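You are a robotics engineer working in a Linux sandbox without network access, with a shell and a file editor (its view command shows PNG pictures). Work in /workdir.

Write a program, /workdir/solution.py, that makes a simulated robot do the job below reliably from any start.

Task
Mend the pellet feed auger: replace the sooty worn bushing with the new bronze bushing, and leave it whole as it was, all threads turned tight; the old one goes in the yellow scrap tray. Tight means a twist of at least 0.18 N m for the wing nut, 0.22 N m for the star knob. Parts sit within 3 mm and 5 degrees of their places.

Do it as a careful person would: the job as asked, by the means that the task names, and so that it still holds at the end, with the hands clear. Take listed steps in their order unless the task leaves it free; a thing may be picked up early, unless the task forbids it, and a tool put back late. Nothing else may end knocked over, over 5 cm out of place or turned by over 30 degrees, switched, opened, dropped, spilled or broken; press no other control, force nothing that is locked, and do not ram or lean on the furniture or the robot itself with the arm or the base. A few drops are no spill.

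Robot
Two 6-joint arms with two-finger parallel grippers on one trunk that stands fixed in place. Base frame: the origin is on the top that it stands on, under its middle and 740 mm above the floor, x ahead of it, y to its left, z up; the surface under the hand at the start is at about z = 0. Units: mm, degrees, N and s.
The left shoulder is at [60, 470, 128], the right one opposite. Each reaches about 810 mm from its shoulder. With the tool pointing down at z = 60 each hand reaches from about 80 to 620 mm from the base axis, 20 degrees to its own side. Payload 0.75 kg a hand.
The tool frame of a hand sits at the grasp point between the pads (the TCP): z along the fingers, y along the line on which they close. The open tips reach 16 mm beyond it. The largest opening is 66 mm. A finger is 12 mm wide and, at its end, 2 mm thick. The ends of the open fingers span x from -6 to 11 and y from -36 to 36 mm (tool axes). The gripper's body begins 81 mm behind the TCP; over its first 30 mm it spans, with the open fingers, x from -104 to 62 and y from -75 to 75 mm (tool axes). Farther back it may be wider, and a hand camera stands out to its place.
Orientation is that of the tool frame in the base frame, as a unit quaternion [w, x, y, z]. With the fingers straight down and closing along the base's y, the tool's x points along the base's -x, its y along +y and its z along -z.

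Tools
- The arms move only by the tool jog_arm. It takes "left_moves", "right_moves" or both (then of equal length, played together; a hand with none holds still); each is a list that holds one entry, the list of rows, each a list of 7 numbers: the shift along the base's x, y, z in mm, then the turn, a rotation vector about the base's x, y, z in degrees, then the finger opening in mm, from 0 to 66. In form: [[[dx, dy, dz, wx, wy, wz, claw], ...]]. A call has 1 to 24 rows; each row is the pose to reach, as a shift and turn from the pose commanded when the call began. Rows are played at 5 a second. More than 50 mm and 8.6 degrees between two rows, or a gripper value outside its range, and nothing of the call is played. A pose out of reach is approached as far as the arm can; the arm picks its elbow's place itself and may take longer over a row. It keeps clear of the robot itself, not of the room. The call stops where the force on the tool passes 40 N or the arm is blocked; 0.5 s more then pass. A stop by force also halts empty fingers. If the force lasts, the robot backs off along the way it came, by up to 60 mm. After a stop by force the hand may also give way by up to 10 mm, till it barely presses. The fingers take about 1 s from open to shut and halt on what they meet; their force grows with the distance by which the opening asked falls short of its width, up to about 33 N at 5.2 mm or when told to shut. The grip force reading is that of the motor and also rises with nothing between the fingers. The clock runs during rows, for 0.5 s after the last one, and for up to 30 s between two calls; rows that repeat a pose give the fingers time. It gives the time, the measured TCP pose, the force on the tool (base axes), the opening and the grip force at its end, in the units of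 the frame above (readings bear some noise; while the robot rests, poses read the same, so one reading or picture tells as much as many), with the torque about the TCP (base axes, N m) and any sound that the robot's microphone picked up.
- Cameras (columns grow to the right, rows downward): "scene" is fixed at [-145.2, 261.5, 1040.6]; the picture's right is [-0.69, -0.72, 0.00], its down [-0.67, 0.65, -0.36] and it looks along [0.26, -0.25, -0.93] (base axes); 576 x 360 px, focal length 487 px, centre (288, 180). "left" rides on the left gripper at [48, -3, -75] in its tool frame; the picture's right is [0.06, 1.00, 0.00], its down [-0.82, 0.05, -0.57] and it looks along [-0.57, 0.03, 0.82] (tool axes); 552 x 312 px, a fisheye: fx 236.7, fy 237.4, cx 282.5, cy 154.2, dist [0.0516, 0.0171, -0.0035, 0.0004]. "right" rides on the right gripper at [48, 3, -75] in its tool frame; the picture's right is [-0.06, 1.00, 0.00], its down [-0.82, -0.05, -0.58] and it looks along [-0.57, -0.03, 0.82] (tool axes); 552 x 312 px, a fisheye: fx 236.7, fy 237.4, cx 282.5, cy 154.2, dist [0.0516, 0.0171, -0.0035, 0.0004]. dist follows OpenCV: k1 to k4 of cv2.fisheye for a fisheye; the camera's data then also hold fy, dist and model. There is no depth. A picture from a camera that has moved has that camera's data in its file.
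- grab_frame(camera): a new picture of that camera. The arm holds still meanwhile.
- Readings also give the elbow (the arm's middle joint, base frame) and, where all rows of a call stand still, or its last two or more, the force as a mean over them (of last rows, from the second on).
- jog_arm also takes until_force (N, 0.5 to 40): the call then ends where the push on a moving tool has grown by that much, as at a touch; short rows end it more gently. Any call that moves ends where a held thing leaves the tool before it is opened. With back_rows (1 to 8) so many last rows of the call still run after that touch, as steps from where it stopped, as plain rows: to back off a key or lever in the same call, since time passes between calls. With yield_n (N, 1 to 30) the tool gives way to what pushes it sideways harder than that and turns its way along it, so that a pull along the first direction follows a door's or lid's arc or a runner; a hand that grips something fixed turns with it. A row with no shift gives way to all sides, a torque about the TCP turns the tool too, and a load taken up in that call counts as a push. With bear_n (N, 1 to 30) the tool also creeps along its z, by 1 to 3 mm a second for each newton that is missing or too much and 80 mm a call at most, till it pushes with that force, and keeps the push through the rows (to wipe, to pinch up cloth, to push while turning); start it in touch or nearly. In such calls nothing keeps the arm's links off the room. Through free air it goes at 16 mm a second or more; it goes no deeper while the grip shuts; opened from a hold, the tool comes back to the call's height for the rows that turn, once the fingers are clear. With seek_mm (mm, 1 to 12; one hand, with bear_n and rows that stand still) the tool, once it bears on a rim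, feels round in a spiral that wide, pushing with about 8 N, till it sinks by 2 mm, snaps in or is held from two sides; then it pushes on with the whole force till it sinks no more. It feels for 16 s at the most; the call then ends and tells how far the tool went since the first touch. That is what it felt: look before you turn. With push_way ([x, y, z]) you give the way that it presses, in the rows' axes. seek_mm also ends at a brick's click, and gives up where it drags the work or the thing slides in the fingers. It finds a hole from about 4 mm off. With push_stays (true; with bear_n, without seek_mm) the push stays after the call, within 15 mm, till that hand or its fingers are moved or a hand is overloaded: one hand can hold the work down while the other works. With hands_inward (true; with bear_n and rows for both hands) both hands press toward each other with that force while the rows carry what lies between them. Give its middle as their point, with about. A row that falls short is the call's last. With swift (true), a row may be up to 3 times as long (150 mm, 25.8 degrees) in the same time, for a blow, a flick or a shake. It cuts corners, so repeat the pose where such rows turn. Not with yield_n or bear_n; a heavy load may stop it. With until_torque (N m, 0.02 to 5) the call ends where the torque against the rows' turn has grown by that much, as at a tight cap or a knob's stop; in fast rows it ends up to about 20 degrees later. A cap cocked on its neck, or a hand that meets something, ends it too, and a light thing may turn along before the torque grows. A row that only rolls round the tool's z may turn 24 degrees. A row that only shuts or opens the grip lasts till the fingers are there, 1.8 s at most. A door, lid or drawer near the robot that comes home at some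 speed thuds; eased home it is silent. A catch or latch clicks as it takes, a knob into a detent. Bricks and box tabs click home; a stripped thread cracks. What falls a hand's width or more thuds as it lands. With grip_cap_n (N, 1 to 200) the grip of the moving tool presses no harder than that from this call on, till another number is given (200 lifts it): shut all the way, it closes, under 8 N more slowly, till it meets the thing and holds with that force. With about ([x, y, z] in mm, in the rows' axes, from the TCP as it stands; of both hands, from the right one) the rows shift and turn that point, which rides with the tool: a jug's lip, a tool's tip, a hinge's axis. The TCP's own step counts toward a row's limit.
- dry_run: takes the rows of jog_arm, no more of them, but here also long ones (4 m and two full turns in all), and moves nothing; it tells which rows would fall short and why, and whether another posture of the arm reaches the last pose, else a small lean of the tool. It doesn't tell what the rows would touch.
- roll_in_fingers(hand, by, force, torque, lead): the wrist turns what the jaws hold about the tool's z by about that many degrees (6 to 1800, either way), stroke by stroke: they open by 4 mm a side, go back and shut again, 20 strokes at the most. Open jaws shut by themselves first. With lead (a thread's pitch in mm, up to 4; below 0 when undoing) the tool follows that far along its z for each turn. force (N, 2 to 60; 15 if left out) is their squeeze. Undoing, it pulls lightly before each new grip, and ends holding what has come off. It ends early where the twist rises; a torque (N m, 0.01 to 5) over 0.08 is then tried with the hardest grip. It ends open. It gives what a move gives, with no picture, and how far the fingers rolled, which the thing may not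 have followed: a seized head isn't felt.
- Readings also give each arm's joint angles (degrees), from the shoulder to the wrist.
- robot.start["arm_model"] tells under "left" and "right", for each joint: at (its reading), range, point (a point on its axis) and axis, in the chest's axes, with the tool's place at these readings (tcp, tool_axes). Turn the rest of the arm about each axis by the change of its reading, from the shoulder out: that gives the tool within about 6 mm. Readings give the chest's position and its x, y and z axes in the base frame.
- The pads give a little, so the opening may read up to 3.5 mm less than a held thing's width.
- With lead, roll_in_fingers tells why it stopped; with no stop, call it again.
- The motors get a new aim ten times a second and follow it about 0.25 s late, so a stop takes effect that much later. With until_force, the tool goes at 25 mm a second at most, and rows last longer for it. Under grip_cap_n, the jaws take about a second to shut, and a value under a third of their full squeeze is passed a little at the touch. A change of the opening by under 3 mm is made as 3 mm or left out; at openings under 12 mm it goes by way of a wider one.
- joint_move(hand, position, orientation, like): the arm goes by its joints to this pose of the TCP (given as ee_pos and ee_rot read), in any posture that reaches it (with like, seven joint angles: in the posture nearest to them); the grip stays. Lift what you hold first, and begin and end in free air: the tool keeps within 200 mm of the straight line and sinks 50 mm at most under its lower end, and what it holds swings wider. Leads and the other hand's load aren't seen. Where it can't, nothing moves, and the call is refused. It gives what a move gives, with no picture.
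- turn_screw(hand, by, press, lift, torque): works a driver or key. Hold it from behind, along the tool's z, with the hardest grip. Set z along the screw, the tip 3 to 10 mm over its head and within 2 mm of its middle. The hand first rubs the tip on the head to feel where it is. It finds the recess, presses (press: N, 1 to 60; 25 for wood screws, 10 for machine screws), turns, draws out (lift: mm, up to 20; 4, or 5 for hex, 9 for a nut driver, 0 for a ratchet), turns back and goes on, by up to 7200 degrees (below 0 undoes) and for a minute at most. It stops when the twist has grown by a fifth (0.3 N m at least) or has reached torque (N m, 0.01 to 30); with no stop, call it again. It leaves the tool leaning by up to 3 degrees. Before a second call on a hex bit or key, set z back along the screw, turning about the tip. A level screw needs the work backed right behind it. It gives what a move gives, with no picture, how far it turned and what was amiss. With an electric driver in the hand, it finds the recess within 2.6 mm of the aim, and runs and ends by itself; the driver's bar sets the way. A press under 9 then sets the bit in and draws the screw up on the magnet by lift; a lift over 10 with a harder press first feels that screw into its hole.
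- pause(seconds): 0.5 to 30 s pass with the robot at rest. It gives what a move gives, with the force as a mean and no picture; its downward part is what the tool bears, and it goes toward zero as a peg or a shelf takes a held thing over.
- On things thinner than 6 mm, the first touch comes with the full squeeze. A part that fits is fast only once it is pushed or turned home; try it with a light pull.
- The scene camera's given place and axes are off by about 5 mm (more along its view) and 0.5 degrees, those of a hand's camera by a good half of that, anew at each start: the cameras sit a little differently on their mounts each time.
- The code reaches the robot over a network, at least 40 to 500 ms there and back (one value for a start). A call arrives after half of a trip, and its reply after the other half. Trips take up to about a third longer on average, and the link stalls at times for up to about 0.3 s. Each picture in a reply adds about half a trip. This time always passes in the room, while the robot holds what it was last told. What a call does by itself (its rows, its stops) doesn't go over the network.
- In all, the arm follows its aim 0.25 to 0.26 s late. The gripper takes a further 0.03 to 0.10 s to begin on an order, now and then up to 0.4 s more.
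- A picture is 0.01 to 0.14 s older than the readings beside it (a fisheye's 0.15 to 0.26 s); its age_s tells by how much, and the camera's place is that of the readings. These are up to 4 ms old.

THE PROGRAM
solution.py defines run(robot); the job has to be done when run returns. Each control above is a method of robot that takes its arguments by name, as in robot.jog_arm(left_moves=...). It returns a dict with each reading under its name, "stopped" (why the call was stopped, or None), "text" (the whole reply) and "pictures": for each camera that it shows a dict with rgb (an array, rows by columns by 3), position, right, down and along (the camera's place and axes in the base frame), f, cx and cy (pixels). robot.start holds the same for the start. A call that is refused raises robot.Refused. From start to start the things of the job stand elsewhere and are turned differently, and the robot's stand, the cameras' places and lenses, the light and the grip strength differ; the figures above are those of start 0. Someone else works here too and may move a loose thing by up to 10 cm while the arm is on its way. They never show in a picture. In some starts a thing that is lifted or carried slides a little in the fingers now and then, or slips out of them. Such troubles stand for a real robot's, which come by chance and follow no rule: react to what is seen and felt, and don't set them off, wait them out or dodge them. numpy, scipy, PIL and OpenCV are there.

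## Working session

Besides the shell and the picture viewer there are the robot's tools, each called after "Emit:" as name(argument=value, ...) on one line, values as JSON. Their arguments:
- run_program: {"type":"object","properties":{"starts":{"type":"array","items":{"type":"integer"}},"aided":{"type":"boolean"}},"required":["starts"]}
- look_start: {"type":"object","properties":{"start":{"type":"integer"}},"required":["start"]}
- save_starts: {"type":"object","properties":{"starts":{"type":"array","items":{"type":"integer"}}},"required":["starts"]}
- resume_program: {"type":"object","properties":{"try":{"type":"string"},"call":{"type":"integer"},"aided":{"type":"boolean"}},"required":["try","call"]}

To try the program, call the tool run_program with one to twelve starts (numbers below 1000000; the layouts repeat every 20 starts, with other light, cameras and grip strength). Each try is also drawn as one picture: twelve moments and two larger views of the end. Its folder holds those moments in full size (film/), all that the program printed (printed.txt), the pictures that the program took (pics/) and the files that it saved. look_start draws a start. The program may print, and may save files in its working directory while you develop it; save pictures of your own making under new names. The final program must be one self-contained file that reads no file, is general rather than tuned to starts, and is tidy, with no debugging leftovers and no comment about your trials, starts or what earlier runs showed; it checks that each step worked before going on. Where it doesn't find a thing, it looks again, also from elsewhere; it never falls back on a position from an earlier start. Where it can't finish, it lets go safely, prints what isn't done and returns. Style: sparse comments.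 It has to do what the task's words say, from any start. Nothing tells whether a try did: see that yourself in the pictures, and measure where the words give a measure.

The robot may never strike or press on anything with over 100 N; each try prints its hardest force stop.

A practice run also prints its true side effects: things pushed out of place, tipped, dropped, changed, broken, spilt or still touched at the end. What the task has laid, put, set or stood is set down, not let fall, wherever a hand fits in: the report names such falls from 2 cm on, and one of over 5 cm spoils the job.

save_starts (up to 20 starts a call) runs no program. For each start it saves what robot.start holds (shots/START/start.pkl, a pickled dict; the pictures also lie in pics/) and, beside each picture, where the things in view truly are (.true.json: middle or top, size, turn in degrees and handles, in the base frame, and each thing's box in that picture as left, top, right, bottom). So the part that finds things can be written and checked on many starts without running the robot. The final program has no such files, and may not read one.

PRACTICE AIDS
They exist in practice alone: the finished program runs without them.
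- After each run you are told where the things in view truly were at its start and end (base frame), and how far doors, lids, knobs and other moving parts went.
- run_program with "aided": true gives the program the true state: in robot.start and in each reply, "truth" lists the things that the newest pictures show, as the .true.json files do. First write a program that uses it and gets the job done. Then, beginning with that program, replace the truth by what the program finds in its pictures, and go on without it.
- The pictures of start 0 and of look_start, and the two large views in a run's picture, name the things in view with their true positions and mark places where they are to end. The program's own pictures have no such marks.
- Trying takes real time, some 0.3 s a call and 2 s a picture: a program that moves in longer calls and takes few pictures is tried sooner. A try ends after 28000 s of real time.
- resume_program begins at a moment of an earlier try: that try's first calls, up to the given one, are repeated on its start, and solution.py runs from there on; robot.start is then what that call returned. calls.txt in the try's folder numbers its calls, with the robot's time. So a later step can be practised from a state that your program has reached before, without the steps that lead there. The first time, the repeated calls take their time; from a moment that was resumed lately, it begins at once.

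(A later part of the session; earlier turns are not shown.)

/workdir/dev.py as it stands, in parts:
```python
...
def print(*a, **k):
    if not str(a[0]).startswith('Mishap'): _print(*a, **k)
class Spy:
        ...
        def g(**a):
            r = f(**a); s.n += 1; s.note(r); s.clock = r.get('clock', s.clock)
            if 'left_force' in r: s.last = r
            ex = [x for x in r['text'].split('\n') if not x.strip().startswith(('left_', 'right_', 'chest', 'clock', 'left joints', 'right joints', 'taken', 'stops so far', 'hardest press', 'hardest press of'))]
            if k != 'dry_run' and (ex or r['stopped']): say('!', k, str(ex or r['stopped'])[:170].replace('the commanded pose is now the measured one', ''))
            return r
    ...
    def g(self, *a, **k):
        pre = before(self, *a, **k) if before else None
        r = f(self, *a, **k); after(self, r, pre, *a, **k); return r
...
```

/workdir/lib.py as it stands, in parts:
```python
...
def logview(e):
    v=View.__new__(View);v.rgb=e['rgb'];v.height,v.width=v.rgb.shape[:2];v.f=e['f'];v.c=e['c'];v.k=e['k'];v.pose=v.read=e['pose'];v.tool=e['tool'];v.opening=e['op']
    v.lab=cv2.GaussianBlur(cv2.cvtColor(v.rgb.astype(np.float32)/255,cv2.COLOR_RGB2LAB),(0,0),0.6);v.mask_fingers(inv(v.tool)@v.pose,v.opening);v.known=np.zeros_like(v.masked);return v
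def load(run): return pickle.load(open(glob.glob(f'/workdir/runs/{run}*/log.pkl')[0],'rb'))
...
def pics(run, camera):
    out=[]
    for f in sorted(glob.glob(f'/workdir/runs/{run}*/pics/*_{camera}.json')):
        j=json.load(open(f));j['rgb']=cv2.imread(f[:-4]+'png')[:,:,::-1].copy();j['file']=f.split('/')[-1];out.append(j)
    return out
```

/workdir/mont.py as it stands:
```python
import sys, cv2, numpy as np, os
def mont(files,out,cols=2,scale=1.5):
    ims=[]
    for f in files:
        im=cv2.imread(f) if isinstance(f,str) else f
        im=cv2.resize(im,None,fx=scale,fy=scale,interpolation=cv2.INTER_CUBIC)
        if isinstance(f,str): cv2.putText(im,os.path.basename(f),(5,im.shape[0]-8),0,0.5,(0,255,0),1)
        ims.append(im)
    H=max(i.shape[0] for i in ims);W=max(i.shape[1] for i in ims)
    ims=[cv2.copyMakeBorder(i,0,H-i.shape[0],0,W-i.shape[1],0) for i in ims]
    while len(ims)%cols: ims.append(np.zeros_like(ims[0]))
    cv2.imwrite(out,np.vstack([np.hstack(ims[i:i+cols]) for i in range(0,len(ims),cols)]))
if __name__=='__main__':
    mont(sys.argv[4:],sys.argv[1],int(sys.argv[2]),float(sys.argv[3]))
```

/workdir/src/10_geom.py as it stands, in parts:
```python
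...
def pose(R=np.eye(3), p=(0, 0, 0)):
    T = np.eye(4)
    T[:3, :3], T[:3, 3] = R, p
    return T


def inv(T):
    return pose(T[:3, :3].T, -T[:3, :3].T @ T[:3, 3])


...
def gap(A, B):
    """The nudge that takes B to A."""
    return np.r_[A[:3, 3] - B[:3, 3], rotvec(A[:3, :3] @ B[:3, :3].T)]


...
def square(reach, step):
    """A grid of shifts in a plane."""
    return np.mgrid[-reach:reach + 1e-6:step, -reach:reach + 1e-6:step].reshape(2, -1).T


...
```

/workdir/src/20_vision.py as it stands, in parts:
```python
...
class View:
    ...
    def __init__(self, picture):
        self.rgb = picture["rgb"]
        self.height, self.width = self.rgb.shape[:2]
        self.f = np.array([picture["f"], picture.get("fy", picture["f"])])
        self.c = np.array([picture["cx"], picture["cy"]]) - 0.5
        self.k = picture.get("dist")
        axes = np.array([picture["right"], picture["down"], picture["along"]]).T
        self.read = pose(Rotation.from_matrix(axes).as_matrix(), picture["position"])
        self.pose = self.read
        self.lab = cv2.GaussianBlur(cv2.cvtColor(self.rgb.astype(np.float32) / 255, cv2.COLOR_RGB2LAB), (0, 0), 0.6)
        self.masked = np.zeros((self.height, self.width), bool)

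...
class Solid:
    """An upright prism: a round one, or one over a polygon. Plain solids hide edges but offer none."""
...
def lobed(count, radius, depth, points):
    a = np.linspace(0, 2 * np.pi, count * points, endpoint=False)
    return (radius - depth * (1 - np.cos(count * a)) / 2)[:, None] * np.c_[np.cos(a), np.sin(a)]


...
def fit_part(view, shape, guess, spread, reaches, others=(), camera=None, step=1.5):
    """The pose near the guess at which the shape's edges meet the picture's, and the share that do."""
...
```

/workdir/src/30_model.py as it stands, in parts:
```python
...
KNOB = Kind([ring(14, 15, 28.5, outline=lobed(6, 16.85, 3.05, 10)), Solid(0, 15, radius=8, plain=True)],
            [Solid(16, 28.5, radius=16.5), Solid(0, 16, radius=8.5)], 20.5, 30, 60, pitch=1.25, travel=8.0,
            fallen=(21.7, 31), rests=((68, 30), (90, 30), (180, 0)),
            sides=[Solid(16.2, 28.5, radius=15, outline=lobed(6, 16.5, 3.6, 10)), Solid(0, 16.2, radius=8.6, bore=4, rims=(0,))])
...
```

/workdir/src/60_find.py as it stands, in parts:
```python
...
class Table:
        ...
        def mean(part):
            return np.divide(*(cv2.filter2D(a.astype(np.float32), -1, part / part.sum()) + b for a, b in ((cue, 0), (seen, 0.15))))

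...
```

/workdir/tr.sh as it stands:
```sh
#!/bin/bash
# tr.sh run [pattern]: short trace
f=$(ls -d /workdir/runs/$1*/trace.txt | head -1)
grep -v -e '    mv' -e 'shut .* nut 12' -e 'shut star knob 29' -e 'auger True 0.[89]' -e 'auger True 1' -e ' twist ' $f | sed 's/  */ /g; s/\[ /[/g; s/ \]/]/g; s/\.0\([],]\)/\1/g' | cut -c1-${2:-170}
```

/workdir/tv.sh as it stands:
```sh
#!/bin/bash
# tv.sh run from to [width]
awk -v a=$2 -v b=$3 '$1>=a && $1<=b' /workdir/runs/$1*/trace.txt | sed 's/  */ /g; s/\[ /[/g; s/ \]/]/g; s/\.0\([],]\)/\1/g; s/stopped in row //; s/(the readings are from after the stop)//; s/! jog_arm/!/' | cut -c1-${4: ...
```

View /tmp/a.png

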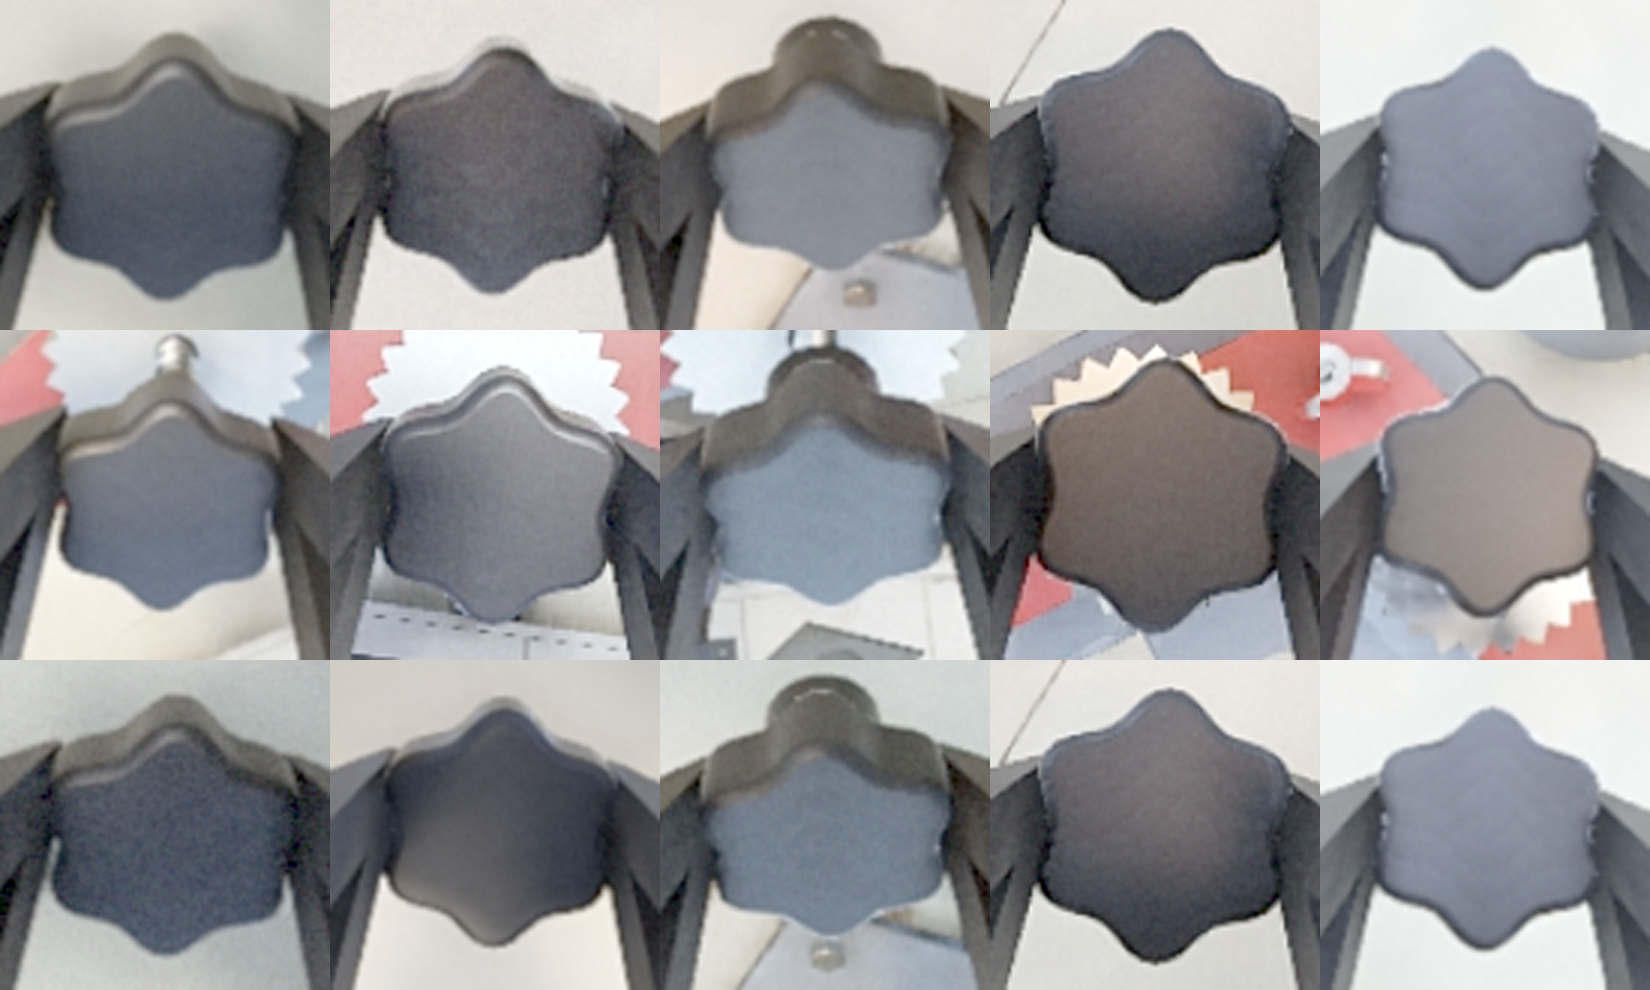

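```bash
cd /workdir && cat > t40.py <<'E'
from lib import *
S=pickle.load(open('/tmp/knobs.pkl','rb'))
def lean(g): return np.degrees(np.arctan2(g[0,2],-g[2,2]))
G=[]
for e in S:
    if e['i']>30 and e['first'] and (e['t'] is None or e['t']['tilt']<3):
        v=logview(e);G.append((e,v,inv(v.tool)@v.pose))
print(len(G),np.unique([round(lean(e['grasp'])/6)*6 for e,_,_ in G],return_counts=True))
sp=np.diag(np.square([1.5,0.3,1.5,0.7,0.8,2]))
def ev(shape,name):
    out=[]
    for e,v,m in G:
        T,s=fit_part(v,shape,e['grasp'],sp,(7,5,4,3,2,2),(),m)
        out.append((lean(e['grasp']),s,*gap(T,e['grasp'])))
    out=np.array(out);txt=name
    for lo,hi in((-20,-6),(-3,3),(9,15),(20,40)):
        o=out[(out[:,0]>lo)&(out[:,0]<hi)]
        txt+=' | s %.2f min %.2f x %.1f±%.1f z %.1f±%.1f'%(o[:,1].mean(),o[:,1].min(),o[:,2].mean(),o[:,2].std(),o[:,4].mean(),o[:,4].std())
    print(txt,flush=True);return out
if __name__=='__main__':
    ev(KNOB.edges,'now');ev(KNOB.sides,'sides')
    for R,d,z0 in itertools.product((16.5,16.85),(3.05,3.4),(16.2,17.2)):
        ev([Solid(z0,28.5,radius=13.5,outline=lobed(6,R,d,10),uprights=False),Solid(0,z0,radius=8.6,rims=(0,))],str((R,d,z0)))
E
time python3 t40.py
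```

```text
77 (array([-12,   0,   6,  12,  24,  36]), array([ 5, 52,  3, 15,  1,  1]))
now | s 0.81 min 0.74 x -0.1±0.3 z 0.0±0.9 | s 1.00 min 0.92 x -0.0±0.3 z -0.4±0.5 | s 0.93 min 0.64 x 0.2±0.3 z -0.8±0.6 | s 1.00 min 1.00 x 0.3±0.3 z -0.7±0.1
sides | s 0.74 min 0.69 x 0.2±0.5 z -0.8±0.9 | s 0.66 min 0.55 x 0.2±0.4 z -1.5±0.9 | s 0.71 min 0.53 x 0.5±0.5 z -2.0±0.9 | s 0.79 min 0.69 x 0.9±0.7 z -1.3±1.6
(16.5, 3.05, 16.2) | s 0.69 min 0.59 x 0.2±0.5 z -0.6±0.8 | s 0.69 min 0.56 x 0.1±0.4 z -1.2±0.8 | s 0.87 min 0.76 x 0.3±0.6 z -1.7±0.8 | s 0.75 min 0.70 x 0.5±0.9 z -0.5±1.8
(16.5, 3.05, 17.2) | s 0.84 min 0.80 x 0.2±0.5 z -0.6±0.8 | s 0.78 min 0.63 x 0.1±0.4 z -1.3±0.6 | s 0.86 min 0.78 x 0.5±0.6 z -1.8±0.8 | s 0.78 min 0.72 x 0.5±0.9 z -0.5±1.8
(16.5, 3.4, 16.2) | s 0.74 min 0.70 x 0.2±0.5 z -0.7±0.9 | s 0.67 min 0.53 x 0.3±0.3 z -1.6±0.7 | s 0.87 min 0.75 x 0.6±0.6 z -2.3±0.8 | s 0.76 min 0.72 x 0.9±0.8 z -1.1±1.7
(16.5, 3.4, 17.2) | s 0.79 min 0.74 x 0.3±0.5 z -1.0±0.8 | s 0.73 min 0.63 x 0.5±0.3 z -1.8±0.6 | s 0.82 min 0.52 x 0.8±0.5 z -2.3±0.8 | s 0.79 min 0.76 x 0.9±0.8 z -1.1±1.7
(16.85, 3.05, 16.2) | s 0.70 min 0.66 x -0.0±0.5 z 0.1±0.8 | s 0.67 min 0.57 x -0.3±0.5 z -0.1±0.7 | s 0.86 min 0.75 x -0.5±0.5 z -0.2±0.7 | s 0.76 min 0.72 x 0.2±0.3 z -0.7±0.2
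(16.85, 3.05, 17.2) | s 0.77 min 0.63 x -0.1±0.5 z 0.1±0.8 | s 0.75 min 0.59 x -0.5±0.4 z 0.0±0.6 | s 0.84 min 0.74 x -0.3±0.6 z -0.3±0.7 | s 0.72 min 0.66 x 0.2±0.3 z -0.7±0.2
(16.85, 3.4, 16.2) | s 0.70 min 0.65 x 0.0±0.5 z -0.1±0.8 | s 0.67 min 0.59 x -0.1±0.4 z -0.7±0.7 | s 0.87 min 0.77 x -0.1±0.6 z -0.9±0.7 | s 0.74 min 0.71 x 0.0±0.9 z 0.4±1.7
(16.85, 3.4, 17.2) | s 0.80 min 0.75 x 0.0±0.5 z -0.1±0.9 | s 0.74 min 0.65 x -0.1±0.4 z -0.7±0.5 | s 0.86 min 0.77 x 0.1±0.6 z -1.1±0.7 | s 0.77 min 0.73 x -0.0±0.9 z 0.4±1.7
real	0m17.263s
user	0m16.941s
sys	0m0.599s
```

```bash
cd /workdir && cat > t41.py <<'E'
from t40 import *
for e,v,m in G:
    T,s=fit_part(v,KNOB.edges,e['grasp'],sp,(7,5,4,3,2,2),(),m)
    if s<0.9:
        f=[fit_part(v,KNOB.edges,pose(p=X*x)@e['grasp'],sp,(3,2,2),(),m) for x in (-2,-1,0,1,2)]
        T2,s2=max(f,key=lambda f:f[1])
        print(e['run'],e['i'],'lean %.0f'%lean(e['grasp']),'%.2f'%s,gap(T,e['grasp'])[[0,2,4]],'->','%.2f'%s2,gap(T2,e['grasp'])[[0,2,4]],np.round([x[1] for x in f],2))
E
time python3 t41.py
```

```text
77 (array([-12,   0,   6,  12,  24,  36]), array([ 5, 52,  3, 15,  1,  1]))
055_start220 58 lean 12 0.64 [ 0.44 -2.28 -0.27] -> 1.00 [-0.56 -1.02 -0.16] [0.61 1.   0.19 0.31 0.06]
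055_start221 78 lean -12 0.77 [-0.49  1.87  0.74] -> 0.84 [ 1.26 -0.43  0.05] [0.44 0.39 0.59 0.82 0.84]
057_start261 57 lean -12 0.74 [-0.35 -0.1   0.27] -> 0.73 [-0.66  0.17  0.17] [0.5  0.73 0.64 0.68 0.05]
057_start261 68 lean -12 0.84 [-0.09 -0.63 -0.21] -> 0.87 [-0.1  -0.56 -0.21] [0.33 0.79 0.87 0.53 0.05]
059_start281 89 lean -12 0.89 [ 0.5  -0.64 -0.41] -> 0.79 [ 0.76 -0.67 -0.19] [0.54 0.68 0.67 0.79 0.14]
060_start301 67 lean -12 0.82 [ 0.1  -0.32 -0.2 ] -> 0.82 [ 0.19 -0.41 -0.17] [0.47 0.61 0.82 0.7  0.05]
063_start1040 57 lean 12 0.86 [ 0.54 -0.44 -0.11] -> 0.84 [ 0.79 -0.67 -0.04] [0.15 0.64 0.75 0.84 0.56]
063_start1040 68 lean 12 0.69 [ 0.09 -1.54 -0.2 ] -> 1.00 [-1.28 -0.22 -0.14] [1.   1.   0.43 0.05 0.13]
063_start1040 79 lean 12 0.69 [ 0.49 -1.9  -0.23] -> 1.00 [-0.77 -0.27 -0.04] [0.79 1.   0.67 0.22 0.  ]
real	0m4.036s
user	0m3.698s
sys	0m0.593s
```

```bash
cd /workdir && grep -n 'STEP 12' runs/057_start261/trace.txt; n=$(grep 'STEP 12' runs/057_start261/trace.txt | cut -d' ' -f1); ./tv.sh 057_start261 $n $((n+130)) | grep -v ' mv ' | head -50; ./tr.sh 059_start276 | grep -c MISHAP;  grep -l 'plate does not go on' runs/*/trace.txt; grep -l 'nut does not go on' runs/*/trace.txt
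```

```text
527:528 921s STEP 12 fit the star knob
528 921s pic 55 auger True 0.92 278 corr [0. 0.1 0.1 0. -0. 0.] at [111.7 -110.3 190.9] y-44 t17
528 921s pic 55 part gear [108.5 -106.5 134.7] y91 t0 T0 moved [0.2 0.2 -1.3 -0. 0.1 -0.] n 3 share 0.94 []
528 921s STEP 12 fit the star knob
532 928s pic 56 part knob [200. -258.2 -1.5] y118 t0 T0 moved [0.7 4.6 -1.7 -0. -0. 24.1] n 10 share 0.83 []
535 932s shut star knob 29.40
538 935s pic 57 held knob [4.7 -0.1 32.1] y-0 t12 T168 moved [-0.3 -0. -0.1 0. 0.3 -0.3] n 1 share 0.74 []
542 941s pic 58 auger True 0.83 207 corr [0.1 0.1 0.1 -0. -0. -0.1] at [110.8 -104.6 210.9] y166 t13
542 941s pic 58 held knob [4.6 -0. 32.3] y-0 t13 T167 moved [-0.1 0.1 0.2 -0.1 0.2 -0.1] n 1 share 0.79 []
546 945s gate MISS [0.3 0.2] 0.70 next [-0.9 -0.6]
551 950s gate MISS [-1.1 -0.6] 0.70 next [0.9 -1.2]
554 952s pic 59 held knob [4.7 0.1 32.2] y-0 t13 T167 moved [0.1 0.1 -0.1 -0. -0.1 0.3] n 1 share 0.74 []
558 956s gate MISS [1.3 -1.9] 0.70 next [-0.6 1.5]
562 960s gate MISS [-0.1 1.4] 0.70 next [1.8 0.3]
565 962s pic 60 held knob [4.8 0.1 32.] y-0 t13 T167 moved [0.1 0. -0.1 0. -0.1 0.] n 1 share 0.74 []
569 966s gate MISS [0.6 0.6] 0.70 next [-0.3 -1.8]
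572 969s gate MISS [-0.1 -2.5] 0.70 next [-1.8 0.9]
575 971s pic 61 held knob [4.7 0.2 32.1] y0 t13 T167 moved [-0. 0. 0.1 0.1 0.1 0.3] n 1 share 0.79 []
579 975s gate MISS [-0.9 1.5] 0.70 next [2.1 0.]
584 979s gate MISS [2.6 -0.2] 0.70 next [-2.4 0.3]
587 981s pic 62 held knob [4.9 0.1 31.9] y0 t13 T167 moved [0.2 -0. -0.3 -0.1 0. -0.1] n 1 share 0.79 []
591 986s gate MISS [-2.5 -0.4] 0.70 next [1.8 1.8]
595 990s gate MISS [1.6 2.] 0.70 next [0.3 -0.9]
598 992s pic 63 held knob [5. 0.1 31.8] y0 t13 T167 moved [0. -0. -0. -0.1 0.1 -0.1] n 1 share 0.79 []
600 994s gate MISS [-0.2 -0.7] 0.70 next [-2.4 1.5]
605 999s gate MISS [-2.6 1.8] 0.70 next [-1.8 -2.1]
608 1001s pic 64 held knob [4.9 0.2 31.9] y0 t13 T167 moved [-0. 0. 0.1 0. 0.1 0.] n 1 share 0.85 []
608 1001s MISHAP 12 the star knob does not go on
613 1007s pic 65 held knob [5.1 0.1 31.7] y-0 t13 T167 moved [0.2 -0.1 -0.2 -0. 0.1 -0.4] n 1 share 0.74 []
620 1015s pic 66 part knob [201.8 -260.3 0.2] y119 t0 T0 moved [1.5 3.1 0.2 0. 0. 23.6] n 10 share 0.93 []
623 1018s pic 67 part knob [201.9 -260.4 0.2] y119 t0 T0 moved [-2.9 6.9 0. 0. -0. 24.4] n 10 share 0.88 []
627 1023s shut star knob 29.40
630 1026s pic 68 held knob [4.7 -0. 32.1] y0 t12 T168 moved [-0.1 0. -0.6 0.1 -0.2 -0.1] n 1 share 0.84 []
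634 1032s pic 69 auger True 0.77 195 corr [0.2 0.1 0. -0. -0. -0.1] at [108.6 -104.7 210.5] y166 t12
634 1032s pic 69 held knob [4.7 0. 32.1] y0 t12 T168 moved [-0. 0. -0.1 0. -0.1 0.1] n 1 share 0.82 []
638 1036s gate passed [0.3 0.6] 0.70 next [0. 0.3]
642 1045s shut star knob 29.40
645 1052s shut star knob 29.40
648 1060s shut star knob 29.40
651 1068s shut star knob 29.40
654 1075s shut star knob 29.40
657 1083s shut star knob 29.40
11
runs/059_start276/trace.txt
runs/048_start130/trace.txt
runs/058_start269/trace.txt
runs/060_start310/trace.txt
```

```bash
cd /workdir && cat runs/062_start1020/printed.txt | head -30; wc -l runs/062_start1020/calls.txt; ls runs/062_start1020/pics | grep png | tr '\n' ' ' | cut -c1-1500; sed -n '1,3p;300,306p' runs/062_start1020/calls.txt | cut -c1-400
```

```text
Mishap: the retainer plate does not go on.
Mishap: the retainer plate does not go on.
Mishap: the retainer plate does not go on.
Mishap: the retainer plate does not go on.
Mishap: the retainer plate does not go on.
Mishap: the retainer plate does not go on.
Mishap: the retainer plate does not go on.
Mishap: the retainer plate does not go on.
Mishap: the retainer plate does not go on.
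Mishap: the retainer plate does not go down.
Mishap: the retainer plate does not go on.
Mishap: the retainer plate does not go on.
Giving up, as the retainer plate does not go on. Not done: fit the retainer plate; fit the first wing nut; fit the second wing nut; fit the drive gear; fit the star knob; clear the hands.
1705 runs/062_start1020/calls.txt
000_left.png 000_right.png 000_scene.png 006_scene.png 010_left.png 014_left.png 020_left.png 027_left.png 032_left.png 036_left.png 039_left.png 044_left.png 048_left.png 053_left.png 057_left.png 063_left.png 1009_left.png 1020_left.png 1031_left.png 1041_left.png 1052_left.png 1059_left.png 1066_left.png 1069_left.png 1075_left.png 1080_left.png 1090_left.png 1099_left.png 1102_left.png 1111_left.png 1120_left.png 1123_left.png 1131_left.png 1140_left.png 1143_left.png 1151_left.png 1160_left.png 1163_left.png 1172_left.png 1181_left.png 1184_left.png 1192_left.png 1201_left.png 1204_left.png 1210_left.png 1216_left.png 1219_left.png 1229_left.png 1234_left.png 1244_left.png 1253_left.png 1256_left.png 1264_left.png 1273_left.png 1276_left.png 127_left.png 1285_left.png 1294_left.png 1297_left.png 1305_left.png 1314_left.png 1317_left.png 1325_left.png 132_left.png 1334_left.png 1337_left.png 1346_left.png 1355_left.png 1358_left.png 1364_left.png 1370_left.png 1373_left.png 1382_left.png 1386_left.png 138_left.png 1396_left.png 1408_left.png 1419_left.png 1427_left.png 1436_left.png 143_left.png 1444_left.png 1453_left.png 1456_left.png 1463_left.png 1469_left.png 1478_left.png 1481_left.png 1489_left.png 1498_left.png 149_left.png 1501_left.png 1510_left.png 1519_left.png 1522_left.png 1530_left.png 1539_left.png 153_left.png 1542_left.png 1550_left.png 1559_left.png 1562_left.png 1568_left.png 1571_left.png 1577_left.png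 1582_left.png 1586_left.png 1595_left.png 1600_le
1 1.0 s joint_move
2 3.9 s jog_arm
3 4.9 s joint_move
300 610.8 s jog_arm
301 614.0 s jog_arm
302 615.3 s pause
303 615.6 s grab_frame
304 622.1 s jog_arm
305 623.9 s jog_arm
306 625.2 s pause
```

```bash
cd /workdir && n=$(grep 'STEP 8' runs/063_start1020/trace.txt | cut -d' ' -f1); m=$(grep 'STEP 9' runs/063_start1020/trace.txt | cut -d' ' -f1);  ./tv.sh 063_start1020 $n $m 170
```

```text
351 683s pic 40 auger True 0.97 corr [0.1 0.1 -0.1 0. -0. -0.] at [142. 57.7 148.4] y-31 t13
351 683s pic 40 part bushing [139.7 60.9 81.8] y-105 t0 T0 moved [0.1 0.1 -0.2 -0. 0. -0.] n 1 share 1.00 [([135, 60, 94], 23, 0), ([129, -218, 16], -120, 0)]
351 683s STEP 8 fit the retainer plate
352 692s mv [190.1 8.1 230.4] y-59 t7 err [-0.6 -0.9 0.8 -0.1 0.4 -0.2] op 59.70 F [-3.4 13.6 -6.] tw 0.01
353 695s mv [226. -207.5 140.2] y-67 t43 err [-2.2 1.1 2.8 0.2 0.1 -0.1] op 59.70 F [-5.4 19.2 -1.8] tw -0.04
354 696s mv [258. -174.2 60.2] y-60 t31 err [0.6 -0.6 4.8 -0.7 -0.1 -0.1] op 59.70 F [2.1 -5.3 3.6] tw 0.05
356 698s pic 41 part plate [260.2 -178.4 0.8] y120 t0 T0 moved [-0.2 0.4 -0. 0. 0. -0.] n 2 share 1.00 [([255, -179, 5], -60, 0)]
357 700s mv [257.7 -171.8 21.2] y-60 t30 err [0.5 1.4 0.9 0.1 0. -0.2] op 59.70 F [1. -3.3 3.4] tw 0.05
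358 701s mv [257.3 -171.8 19.9] y-60 t30 err [0.1 1.4 -0.5 0.5 -0.1 -0.1] op 59.70 F [-5.3 20.1 1.6] tw 0.00
359 702s mv [257.3 -172. 19.9] y-60 t30 err [0.1 1.2 -0.5 0.5 -0.1 -0.] op 59.70 F [-3.9 16.7 2.4] tw -0.05
360 703s mv [256.8 -174. 20.4] y-60 t30 err [-0.4 -0.8 0. -0.1 0.1 -0.1] op 59.70 F [6.2 -23. -1.9] tw -0.07
361 704s mv [256.8 -173.3 21.7] y-60 t30 err [-0.4 -0.1 1.4 -0.2 0.2 -0.] op 59.70 F [6.7 -25.1 -3.1] tw 0.04
362 706s shut retainer plate 39.80
363 708s mv [257. -172.6 52.2] y-60 t30 err [-0.3 0.4 -5.8 0.3 0.1 -0.2] op 39.80 F [0. -3.6 -6.1] tw -0.02
365 709s pic 42 held plate [5.2 -0.1 22.9] y-180 t30 T150 moved [-0.7 -0.1 0.6 0. 0. 0.] n 1 share 0.99 [([255, -179, 36], -60, 0)]
366 718s mv [221.1 -168.4 111.7] y-65 t33 err [0.8 -0.8 -3.3 0.3 -0.3 -0.2] op 39.80 F [5. -24.2 -0.8] tw -0.03
367 720s mv [160.2 -23.1 220.2] y-93 t39 err [1. -0.5 -1.5 0.2 -0. 0.2] op 39.80 F [3.8 -12.2 1.1] tw -0.02
368 722s mv [140.9 67.1 196.9] y-90 t30 err [1.4 -0.7 -1.5 -0.1 -0.2 0.1] op 39.80 F [1.9 -10.2 -1.] tw -0.09
370 723s pic 43 auger False 0.00 corr [0. 0. 0. 0. 0. 0.] at [141.7 68.5 196.8] y-90 t31
370 723s pic 43 held plate [5.1 -0.1 22.9] y180 t30 T150 moved [-0.1 -0.1 0. 0.3 -0.2 -0.1] n 1 share 1.00 [([137, 62, 179], -90, 0)]
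371 725s mv [141.3 67.4 187.1] y-90 t30 err [1.7 -0.4 -3.3 0.2 0. 0.2] op 39.80 F [0.7 -1.6 3.2] tw 0.06
372 726s mv [140.4 68.5 188.1] y-90 t30 err [0.8 0.7 -2.3 0.3 -0.1 0.3] op 39.80 F [1.3 -3.1 -5.5] tw -0.03
373 727s mv [139.7 68.2 189.1] y-90 t30 err [0.1 0.4 -1.3 0.1 -0. -0.1] op 39.80 F [-0.2 -1.1 -8.5] tw -0.06
374 728s mv [138.7 66.3 178.1] y-90 t30 err [-0.9 -1.6 -2.8 0.1 0.2 -0.2] op 39.80 F [0.9 -1.6 3.4] tw -0.03
374 728s gate passed [-1.5 1.] 3.00 next [0. 0.]
375 730s mv [141.4 67.1 164.8] y-90 t30 err [1.9 -0.7 -2.1 0.3 -0. 0.] op 39.80 F [-0.7 -0.7 4.] tw -0.06
375 730s gate passed [-0.6 -1.9] 2.40 next [0. -0.3]
376 731s mv [140.5 68.1 161.6] y-90 t30 err [0.6 0.3 -0.8 0.1 0.1 0.1] op 39.80 F [2.4 -10. -0.7] tw -0.08
377 732s mv [139.9 67.6 162.2] y-90 t30 err [0. -0.2 -0.2 -0. -0.2 0.1] op 39.80 F [3. -5.4 -3.5] tw 0.06
378 734s mv [139.7 67.1 152.] y-90 t30 err [-0.2 -0.7 -0.9 0.2 -0.1 0.] op 39.80 F [0.2 -2.4 3.9] tw -0.05
378 734s gate passed [-0.6 -0.1] 0.80 next [-0.3 -0.3]
379 735s mv [139.4 67.1 153.4] y-90 t30 err [-0.5 -0.5 -1. -0.1 0. -0.1] op 39.80 F [1.5 -7.4 -4.6] tw -0.05
380 736s mv [139.4 67.2 155.3] y-90 t30 err [-0.5 -0.4 0.9 -0.1 0.2 0.] op 39.80 F [1.3 -3.8 -5.2] tw 0.04
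381 738s mv [139.9 67.3 143.7] y-90 t30 err [-0. -0.3 -1.2 0.1 0.2 -0.] op 39.80 F [0.3 -2. 3.8] tw 0.06
381 738s gate passed [-0.5 -0.2] 0.90 next [-0.3 -0.3]
382 739s mv [139.4 67.1 131.2] y-90 t30 err [-0.5 -0.4 -1.6 0.2 0. 0.1] op 39.80 F [-0.2 -1.9 3.7] tw -0.05
382 739s gate passed [-0.7 0.2] 1.00 next [-0.3 0.]
383 741s mv [139.5 65.3 128.4] y-90 t30 err [-0.1 -2.2 3.5 -0.3 -0.1 -0.2] op 39.80 F [0.1 4.6 14.5] tw -0.05
384 742s mv [139.6 65.3 128.6] y-90 t31 err [0.1 -0.1 0.2 -0.1 0.1 -0.] op 53.40 F [-0.5 3.5 -2.5] tw 0.04
385 744s mv [139.9 63.7 166.5] y-90 t31 err [0.3 -1.6 3. -0.6 0. -0.1] op 53.40 F [0.3 -0.6 -6.5] tw 0.04
387 745s pic 44 auger True 0.87 corr [-0.2 0.2 -0.3 0. -0.1 -0.] at [139.9 63.9 166.8] y-90 t31
387 745s pic 44 part plate [139.9 60. 106.4] y90 t0 T0 moved [0.4 -0.8 0.4 -0. 0.1 -0.1] n 1 share 0.99 [([136, 59, 111], -90, 0)]
387 745s STEP 9 fit the first wing nut
```

```bash
cd /workdir && cat > t42.py <<'E'
from lib import *
P=sorted(pics('062_start1020','left'),key=lambda p:int(p['file'].split('_')[0]))
sel=[p for p in P if 330<int(p['file'].split('_')[0])<680]
for p in sel: print(p['file'][:4],np.round(p['position']),np.round(p['along'],2),end=' | ')
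ims=[]
for p in sel[2:18]:
    im=p['rgb'][:,:,::-1].copy();cv2.putText(im,p['file'][:4],(5,20),0,.7,(0,255,0),2);ims.append(cv2.resize(im,None,fx=.75,fy=.75,interpolation=cv2.INTER_AREA))
cv2.imwrite('/tmp/a.png',np.vstack([np.hstack(ims[i:i+4]) for i in range(0,16,4)]))
E
python3 t42.py
```

```text
336_ [ 214. -105.  103.] [ 0.47 -0.76 -0.44] | 343_ [141.  83. 232.] [-0.04 -0.1  -0.99] | 349_ [140.  84. 292.] [-0.03 -0.12 -0.99] | 353_ [ 148. -197.  165.] [-0.09 -0.08 -0.99] | 356_ [ 149. -198.  166.] [-0.09 -0.08 -0.99] | 363_ [ 146. -198.  162.] [-0.08 -0.08 -0.99] | 368_ [174. 176. 150.] [ 0.06  0.39 -0.92] | 373_ [172. 176. 152.] [ 0.06  0.39 -0.92] | 377_ [114.  73. 294.] [ 0.33 -0.16 -0.93] | 392_ [116.  72. 234.] [ 0.32 -0.17 -0.93] | 397_ [ 216. -105.   97.] [ 0.47 -0.77 -0.44] | 405_ [ 210. -110.   94.] [ 0.47 -0.77 -0.44] | 409_ [136. 146. 236.] [ 0.01 -0.9  -0.43] | 421_ [139. 147. 229.] [ 0.01 -0.91 -0.41] | 433_ [141. 149. 230.] [ 0.01 -0.91 -0.42] | 444_ [139. 146. 228.] [ 0.01 -0.91 -0.41] | 456_ [134. 144. 228.] [ 0.01 -0.91 -0.41] | 466_ [141. 144. 230.] [ 0.02 -0.91 -0.41] | 478_ [142. 153. 228.] [ 0.01 -0.91 -0.41] | 484_ [ 218. -105.   97.] [ 0.48 -0.77 -0.43] | 491_ [ 213. -107.  103.] [ 0.45 -0.79 -0.42] | 494_ [ 220. -104.   98.] [ 0.46 -0.78 -0.43] | 500_ [ 215. -106.   98.] [ 0.45 -0.78 -0.44] | 505_ [138. 147. 238.] [ 0.01 -0.9  -0.44] | 517_ [137. 146. 230.] [ 0.02 -0.91 -0.41] | 528_ [136. 150. 231.] [ 0.01 -0.91 -0.41] | 540_ [139. 150. 230.] [ 0.01 -0.91 -0.42] | 551_ [142. 141. 231.] [ 0.01 -0.91 -0.41] | 563_ [133. 140. 231.] [ 0.01 -0.91 -0.42] | 572_ [144. 150. 230.] [ 0.02 -0.91 -0.42] | 578_ [ 218. -107.   97.] [ 0.47 -0.76 -0.44] | 584_ [ 217. -109.  101.] [ 0.46 -0.78 -0.42] | 588_ [ 216. -108.  101.] [ 0.46 -0.78 -0.43] | 597_ [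 216. -106.   99.] [ 0.45 -0.77 -0.45] | 602_ [136. 150. 237.] [ 0.02 -0.89 -0.45] | 614_ [138. 149. 229.] [ 0.02 -0.9  -0.43] | 622_ [140. 150. 231.] [ 0.01 -0.9  -0.43] | 635_ [138. 150. 229.] [ 0.01 -0.91 -0.42] | 647_ [135. 147. 230.] [ 0.01 -0.9  -0.43] | 657_ [141. 154. 232.] [ 0.03 -0.91 -0.42] | 669_ [130. 149. 233.] [ 0.01 -0.9  -0.43] | 675_ [ 213. -102.   97.] [ 0.46 -0.77 -0.45] | 
```

View /tmp/a.png

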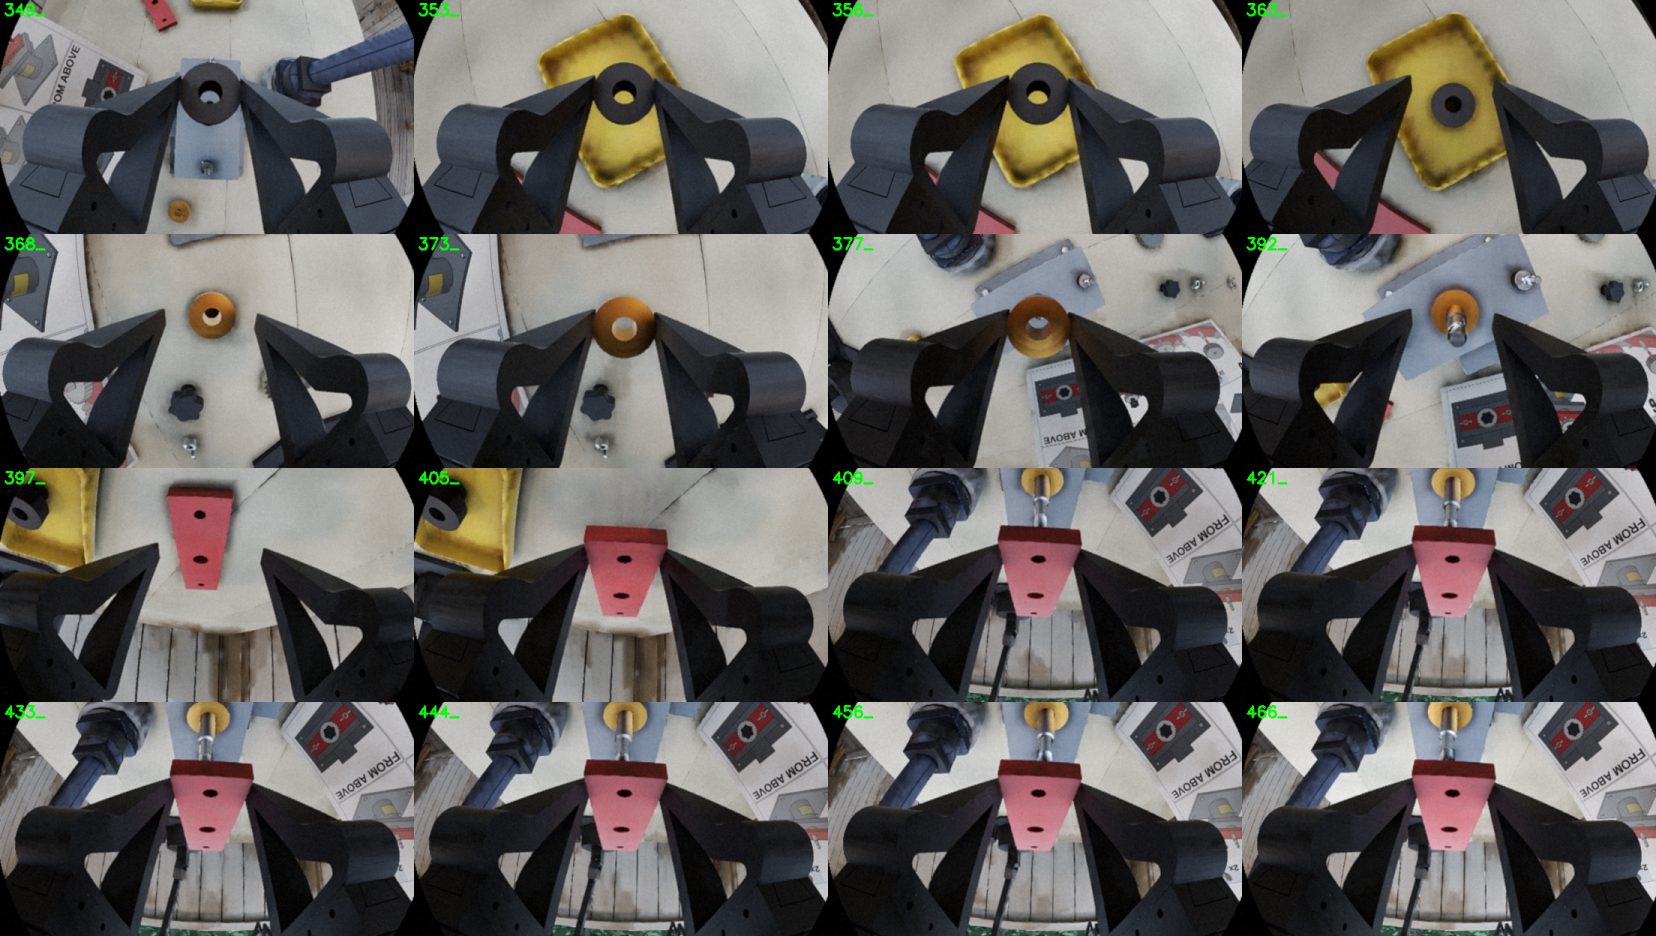

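```bash
cd /workdir && cat src/50_plan.py
```

```text
Places = collections.namedtuple("Places", "costs poses rise")
HAND_BOXES = [((-104, -75, -135), (62, 75, -81)), ((20, -25, -100), (66, 25, -62)), ((-55, -55, -245), (55, 55, -135))]
HAND_CORNERS = np.array([(x, y, high[2]) for low, high in HAND_BOXES for x in (low[0], high[0]) for y in (low[1], high[1])])
KNUCKLES = [(-10, -30, -40), (-10, 30, -40)]
STROKE_OPEN = 45.0
SWEEP = np.array([1, 1, 1, 0.5, 0.5, 0.2])  # how much each joint moves the hand


def outside(P, low, high):
    return np.maximum(np.subtract(low, P), P - high).max(1)


def clearance(tool, opening, points, kind=None, grasp=None):
    """How far the hand, and what it holds, stays from the points and the hand's body from the table."""
    near = points[np.abs(points - tool[:3, 3] + 110 * tool[:3, 2]).max(1) < 200]
    room = carry(tool, HAND_CORNERS)[:, 2].min() - 8
    if len(near):
        P = carry(inv(tool), near)
        x, y, back = P[:, 0], np.abs(P[:, 1]) - opening / 2, 16 - P[:, 2]
        fingers = np.max([-2 - 0.365 * back - x, x - 7.7 - 0.2 * back, -y, y - 2.1 - 0.43 * back, -back, back - 97], 0)
        room = min(room, fingers.min(), *(outside(P, *box).min() - 5 for box in HAND_BOXES))
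        if kind is not None:
            room = min(room, outside(carry(inv(grasp), P), kind.low, kind.high).min())
    return room


def forearm_clearance(arm, q, points):
    tall = points[points[:, 2] > 110]
    elbow, wrist = arm.chain.links(q)[2][[2, 4]]
    t = np.clip((tall - wrist) @ (elbow - wrist) / norm(elbow - wrist) ** 2, 0, 1)
    return np.linalg.norm(tall - wrist - t[:, None] * (elbow - wrist), axis=1).min(initial=500) - 45


def hop(lean, share):
    """How far the open hand rises on its way back, so that it passes over the part, also with the lower finger."""
    return 18 + 0.3 * abs(lean) * np.sin(np.pi * share)


def lean_of(tool):
    return 180 - tilt_of(tool)


class Planner:
    """Rates poses and ways of one arm among obstacle points."""

    def __init__(self, arm, points):
        self.arm, self.points, self.known = arm, points, {}

    def strains(self, tools, opening, rise, strokes):
        """What it costs the arm to work at each of these poses and rise from it, or inf; strokes turn half a round from there."""
        arm = self.arm
        # A hold that is already taken gets some leeway.
        spare, dip = (0.45, 5) if arm.load else (0.0, 1)
        q = arm.postures(tools)
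        strain = np.maximum(arm.strain(q), arm.strain(arm.postures(raised(tools, rise))))
        from_base = np.maximum(np.abs(carry_all(tools, KNUCKLES) - arm.shoulder * (1, 1, 0)) - Z * 80, 0)
        strain = np.maximum(strain, (185 - np.linalg.norm(from_base, axis=2).min(1)) / 32)
        tips = carry_all(tools, fingertips(opening))
        fine = (strain <= 1 + spare) & (tips[..., 2].min(1) > -dip) & (carry_all(tools, HAND_CORNERS)[..., 2].min(1) > 8.5)
        costs = strain + 2 * np.maximum(strain - 0.7, 0) + 8 * np.maximum(strain - 0.9, 0) + np.abs(q[:, 5]) / 600
        if strokes:
            lean = np.degrees(np.arccos(np.clip(-tools[:, 2, 2], -1, 1)))
            fine &= (np.abs(q[:, 5] + 180 * arm.chain.sense) < arm.LIMITS[5, 1]) & (lean < 27 + 20 * spare)
            costs += (np.maximum(lean - 12, 0) / 7) ** 2
        return np.where(fine, costs, np.inf)

    def crowding(self, tool, opening, rise, strokes):
        """What the things around such a pose add to its cost."""
        if any(norm(d[:3]) < 45 and norm(d[3:]) < 25 for d in (gap(raised(tool, rise), T) for T in self.arm.shunned)):
            return np.inf
        poses = [(tool, opening - 18), *((raised(tool, dz), opening) for dz in np.linspace(0, rise, 4))]
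        if strokes:
            poses += [(rolled(tool, roll), STROKE_OPEN) for roll in (0, 180)]
            for t in np.linspace(0, 1, 13):
                poses += [(rolled(tool, 180 * t), opening - 20), (raised(rolled(tool, 180 * t), hop(lean_of(tool), t)), STROKE_OPEN)]
        room = min(12, forearm_clearance(self.arm, self.arm.postures(tool[None])[0], self.points))
        for T, gape in poses:
            room = min(room, clearance(T, gape, self.points))
            if room < (-1.5 if self.arm.load else 0.5):
                return np.inf
        return 1.5 * (1 - room / 12) + max(0, 3 - room)

    def cheapest(self, tools, extras, work, bound=np.inf, count=1, most=400):
        """So many of the poses, as (cost, index), that cost least and less than bound; work is (opening, rise, strokes)."""
        least, found = extras + self.strains(tools, *work), []
        for i in np.argsort(least)[:most]:
            if least[i] >= bound:
                break
            key = (np.round(tools[i, :3] * (100, 100, 100, 1)).astype(int).tobytes(), work)
                self.known[key] = self.crowding(tools[i], *work)
            if least[i] + self.known[key] < bound:
                found = sorted([*found, (least[i] + self.known[key], i)])[:count]
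                bound = found[-1][0] if len(found) == count else bound
        return found

    def placing(self, kind, grasp, opening, places, bound=np.inf):
        """The cheapest of the places for a part held so, as (cost, pose); the pose is None if there is none."""
        costs, poses, rise = places
        if len(poses) and tilt_of(poses[0]) % 179 > 1:
            # A tilted part is spun about its axis till the fingers close level.
            poses = np.vstack([rolled(poses, turn - yaw_of(inv(grasp))) for turn in (0, 180)])
            costs = np.tile(costs, 2)
        strokes = kind.pitch > 0 and bool((poses[:, 2, 3] > 100).any())
        for cost, i in self.cheapest(poses @ inv(grasp), costs, (opening, rise, strokes), bound) if len(poses) else ():
            return cost, poses[i]
        return np.inf, None

    def hold(self, kind, source, rise, places, strokes=False, step=15):
        """The cheapest hold on a part at source with which it also gets to one of the places, or None."""
        if not len(places.poses):
            return None
        best, opening = (np.inf, None), kind.grip(source)[2]
        slant = abs(tilt_of(source) - tilt_of(places.poses[0])) / 2
        leans = range(-52, 53, 4) if slant > 10 else range(-42, 43, 6)
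        alongs, cants = ((0, 15, -15, 30, -30), (0, 6, -6)) if kind is PLATE else ((0,), (0,))
        skews = (0, 15, -15) if kind is NUT and not strokes and tilt_of(source) < 30 else (0,)
        ways = [(abs(abs(lean) - slant) / 9 + 0.4 * (lean < 0) + np.abs(rest) @ (1 / 10, 1 / 3, 1 / 5), lean, *rest)
                for lean, *rest in itertools.product(leans, alongs, cants, skews)]
        for base, *way in sorted(ways):
            if base >= best[0]:
                break
            holds = kind.holds(source, step if strokes or kind.period == 15 else kind.period, *way)
            for first, i in self.cheapest(source @ holds, base, (opening, rise, strokes), best[0], 4):
                second, _ = self.placing(kind, inv(holds[i]), opening, places, best[0] - first)
                best = min(best, (first + second, holds[i]), key=lambda option: option[0])
        if best[1] is None and step > 5 and (strokes or kind is BUSHING):
            return self.hold(kind, source, rise, places, strokes, 5)
        return best[1]

    def place_for_load(self, places):
        arm = self.arm
        return self.placing(arm.load.kind, arm.grasp, min(66.0, round(arm.opening) + 20), places)[1]

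    def room_at(self, q, opening):
        arm = self.arm
        tool, kind = arm.tool_at(q), arm.load and arm.load.kind
        lowest = carry(tool @ arm.grasp, kind.points)[:, 2].min() if kind else tool[2, 3] - 16
        return min(lowest, clearance(tool, opening, self.points, kind, arm.grasp), forearm_clearance(arm, q, self.points))

    def ascent(self, q, opening):
        """Joint poses, with their heights, that lead up from q, sidestepping where the arm or the room asks for it."""
        arm, way = self.arm, []
        while True:
            tool = arm.tool_at(q)
            way.append((tool[2, 3], q))
            inward = (arm.shoulder - tool[:3, 3] + 200 * tool[:3, 2]) * (1, 1, 0)
            best = -np.inf, None
            for step, turn in [(0, 0), *((step, turn) for step in (18, 36) for turn in (0, 60, -60, 120, -120, 180))]:
                if tool[2, 3] > 340 or best[0] > 20 - step / 6:
                    break
                new = arm.reach(pose(tool[:3, :3], tool[:3, 3] + rot(Z * turn) @ inward / norm(inward) * step + Z * 40),
                                spare=max(0, arm.strain(q) - 1) + 0.2)
                if new is not None:
                    new[5] = q[5] + wrap(new[5] - q[5])
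                    best = max(best, (min(21, self.room_at(new, opening)) - step / 6, new), key=lambda option: option[0])
            q = best[1]
            if q is None:
                return way

    def rooms(self, way, opening, ends):
        """The room at small steps along a way of joint poses, save where it is just leaving or nearing a cramped end."""
        for a, b in zip(way, way[1:]):
            for q in np.linspace(a, b, 2 + int((np.abs(b - a) * SWEEP).max() / 1.2)):
                room, p = self.room_at(q, opening), self.arm.tool_at(q)[:3, 3]
                yield room if all(room < least + norm(p - end) / 10 - 2 for end, least in ends) else np.inf

    def detour(self, goal, opening, ends, margin):
        """Legs that lead to the goal by two poses picked from a scatter around the way's ends, or None."""
        def free(*way):
            return all(room >= margin for room in self.rooms(way, opening, ends))

        def handy(q):
            tool = self.arm.tool_at(q)
            return lean_of(tool) < 50 and (np.abs(tool[:3, 3]) < (500, 560, 400)).all() and self.room_at(q, opening) > margin + 12

        start, scatter = self.arm.q, CHANCE.normal(size=(400, 6)) * (22, 10, 22, 15, 20, 25)
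        firsts, lasts = ([q for q in np.clip([Arm.HOME, *(end + scatter)], *Arm.LIMITS.T) if handy(q) and free(end, q)] for end in (start, goal))
        ways = sorted(([start, a, b, goal] for a in firsts for b in lasts), key=lambda way: np.linalg.norm(np.diff(way, axis=0) * SWEEP, axis=1).sum())
        return next(([[q] for q in way[1:]] for way in ways[:100] + ways[100::1 + len(ways) // 300] if free(*way[1:3])), None)

    def route(self, goal, opening):
        """Legs, each a list of joint poses, that lead to the goal over everything in between; none if there is no way."""
        start, wanted = self.arm.q, 20
        ends = [(self.arm.tool_at(q)[:3, 3], self.room_at(q, opening)) for q in (start, goal)]
        best = min(self.rooms([start, goal], opening, ends)), [[goal]]
        ascents = [] if best[0] >= wanted else [self.ascent(q, opening) for q in (start, goal)]
        for height, via in [*((height, []) for height in range(130, 371, 40)), (250, [Arm.HOME]), (370, [Arm.HOME])]:
            if best[0] >= wanted:
                break
            up, down = ([q for i, (z, q) in enumerate(way) if not i or z < height + 20] for way in ascents)
            room = min(self.rooms(up + via + down[::-1], opening, ends))
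            if room > best[0] + 1:
                best = room, [leg for leg in (up[1:], via, down[-1:], down[-2::-1]) if leg]
        for margin in (11, 5, 1):
            legs = best[1] if best[0] >= margin else self.detour(goal, opening, ends, margin)
            if legs:
                return legs
        return []
```

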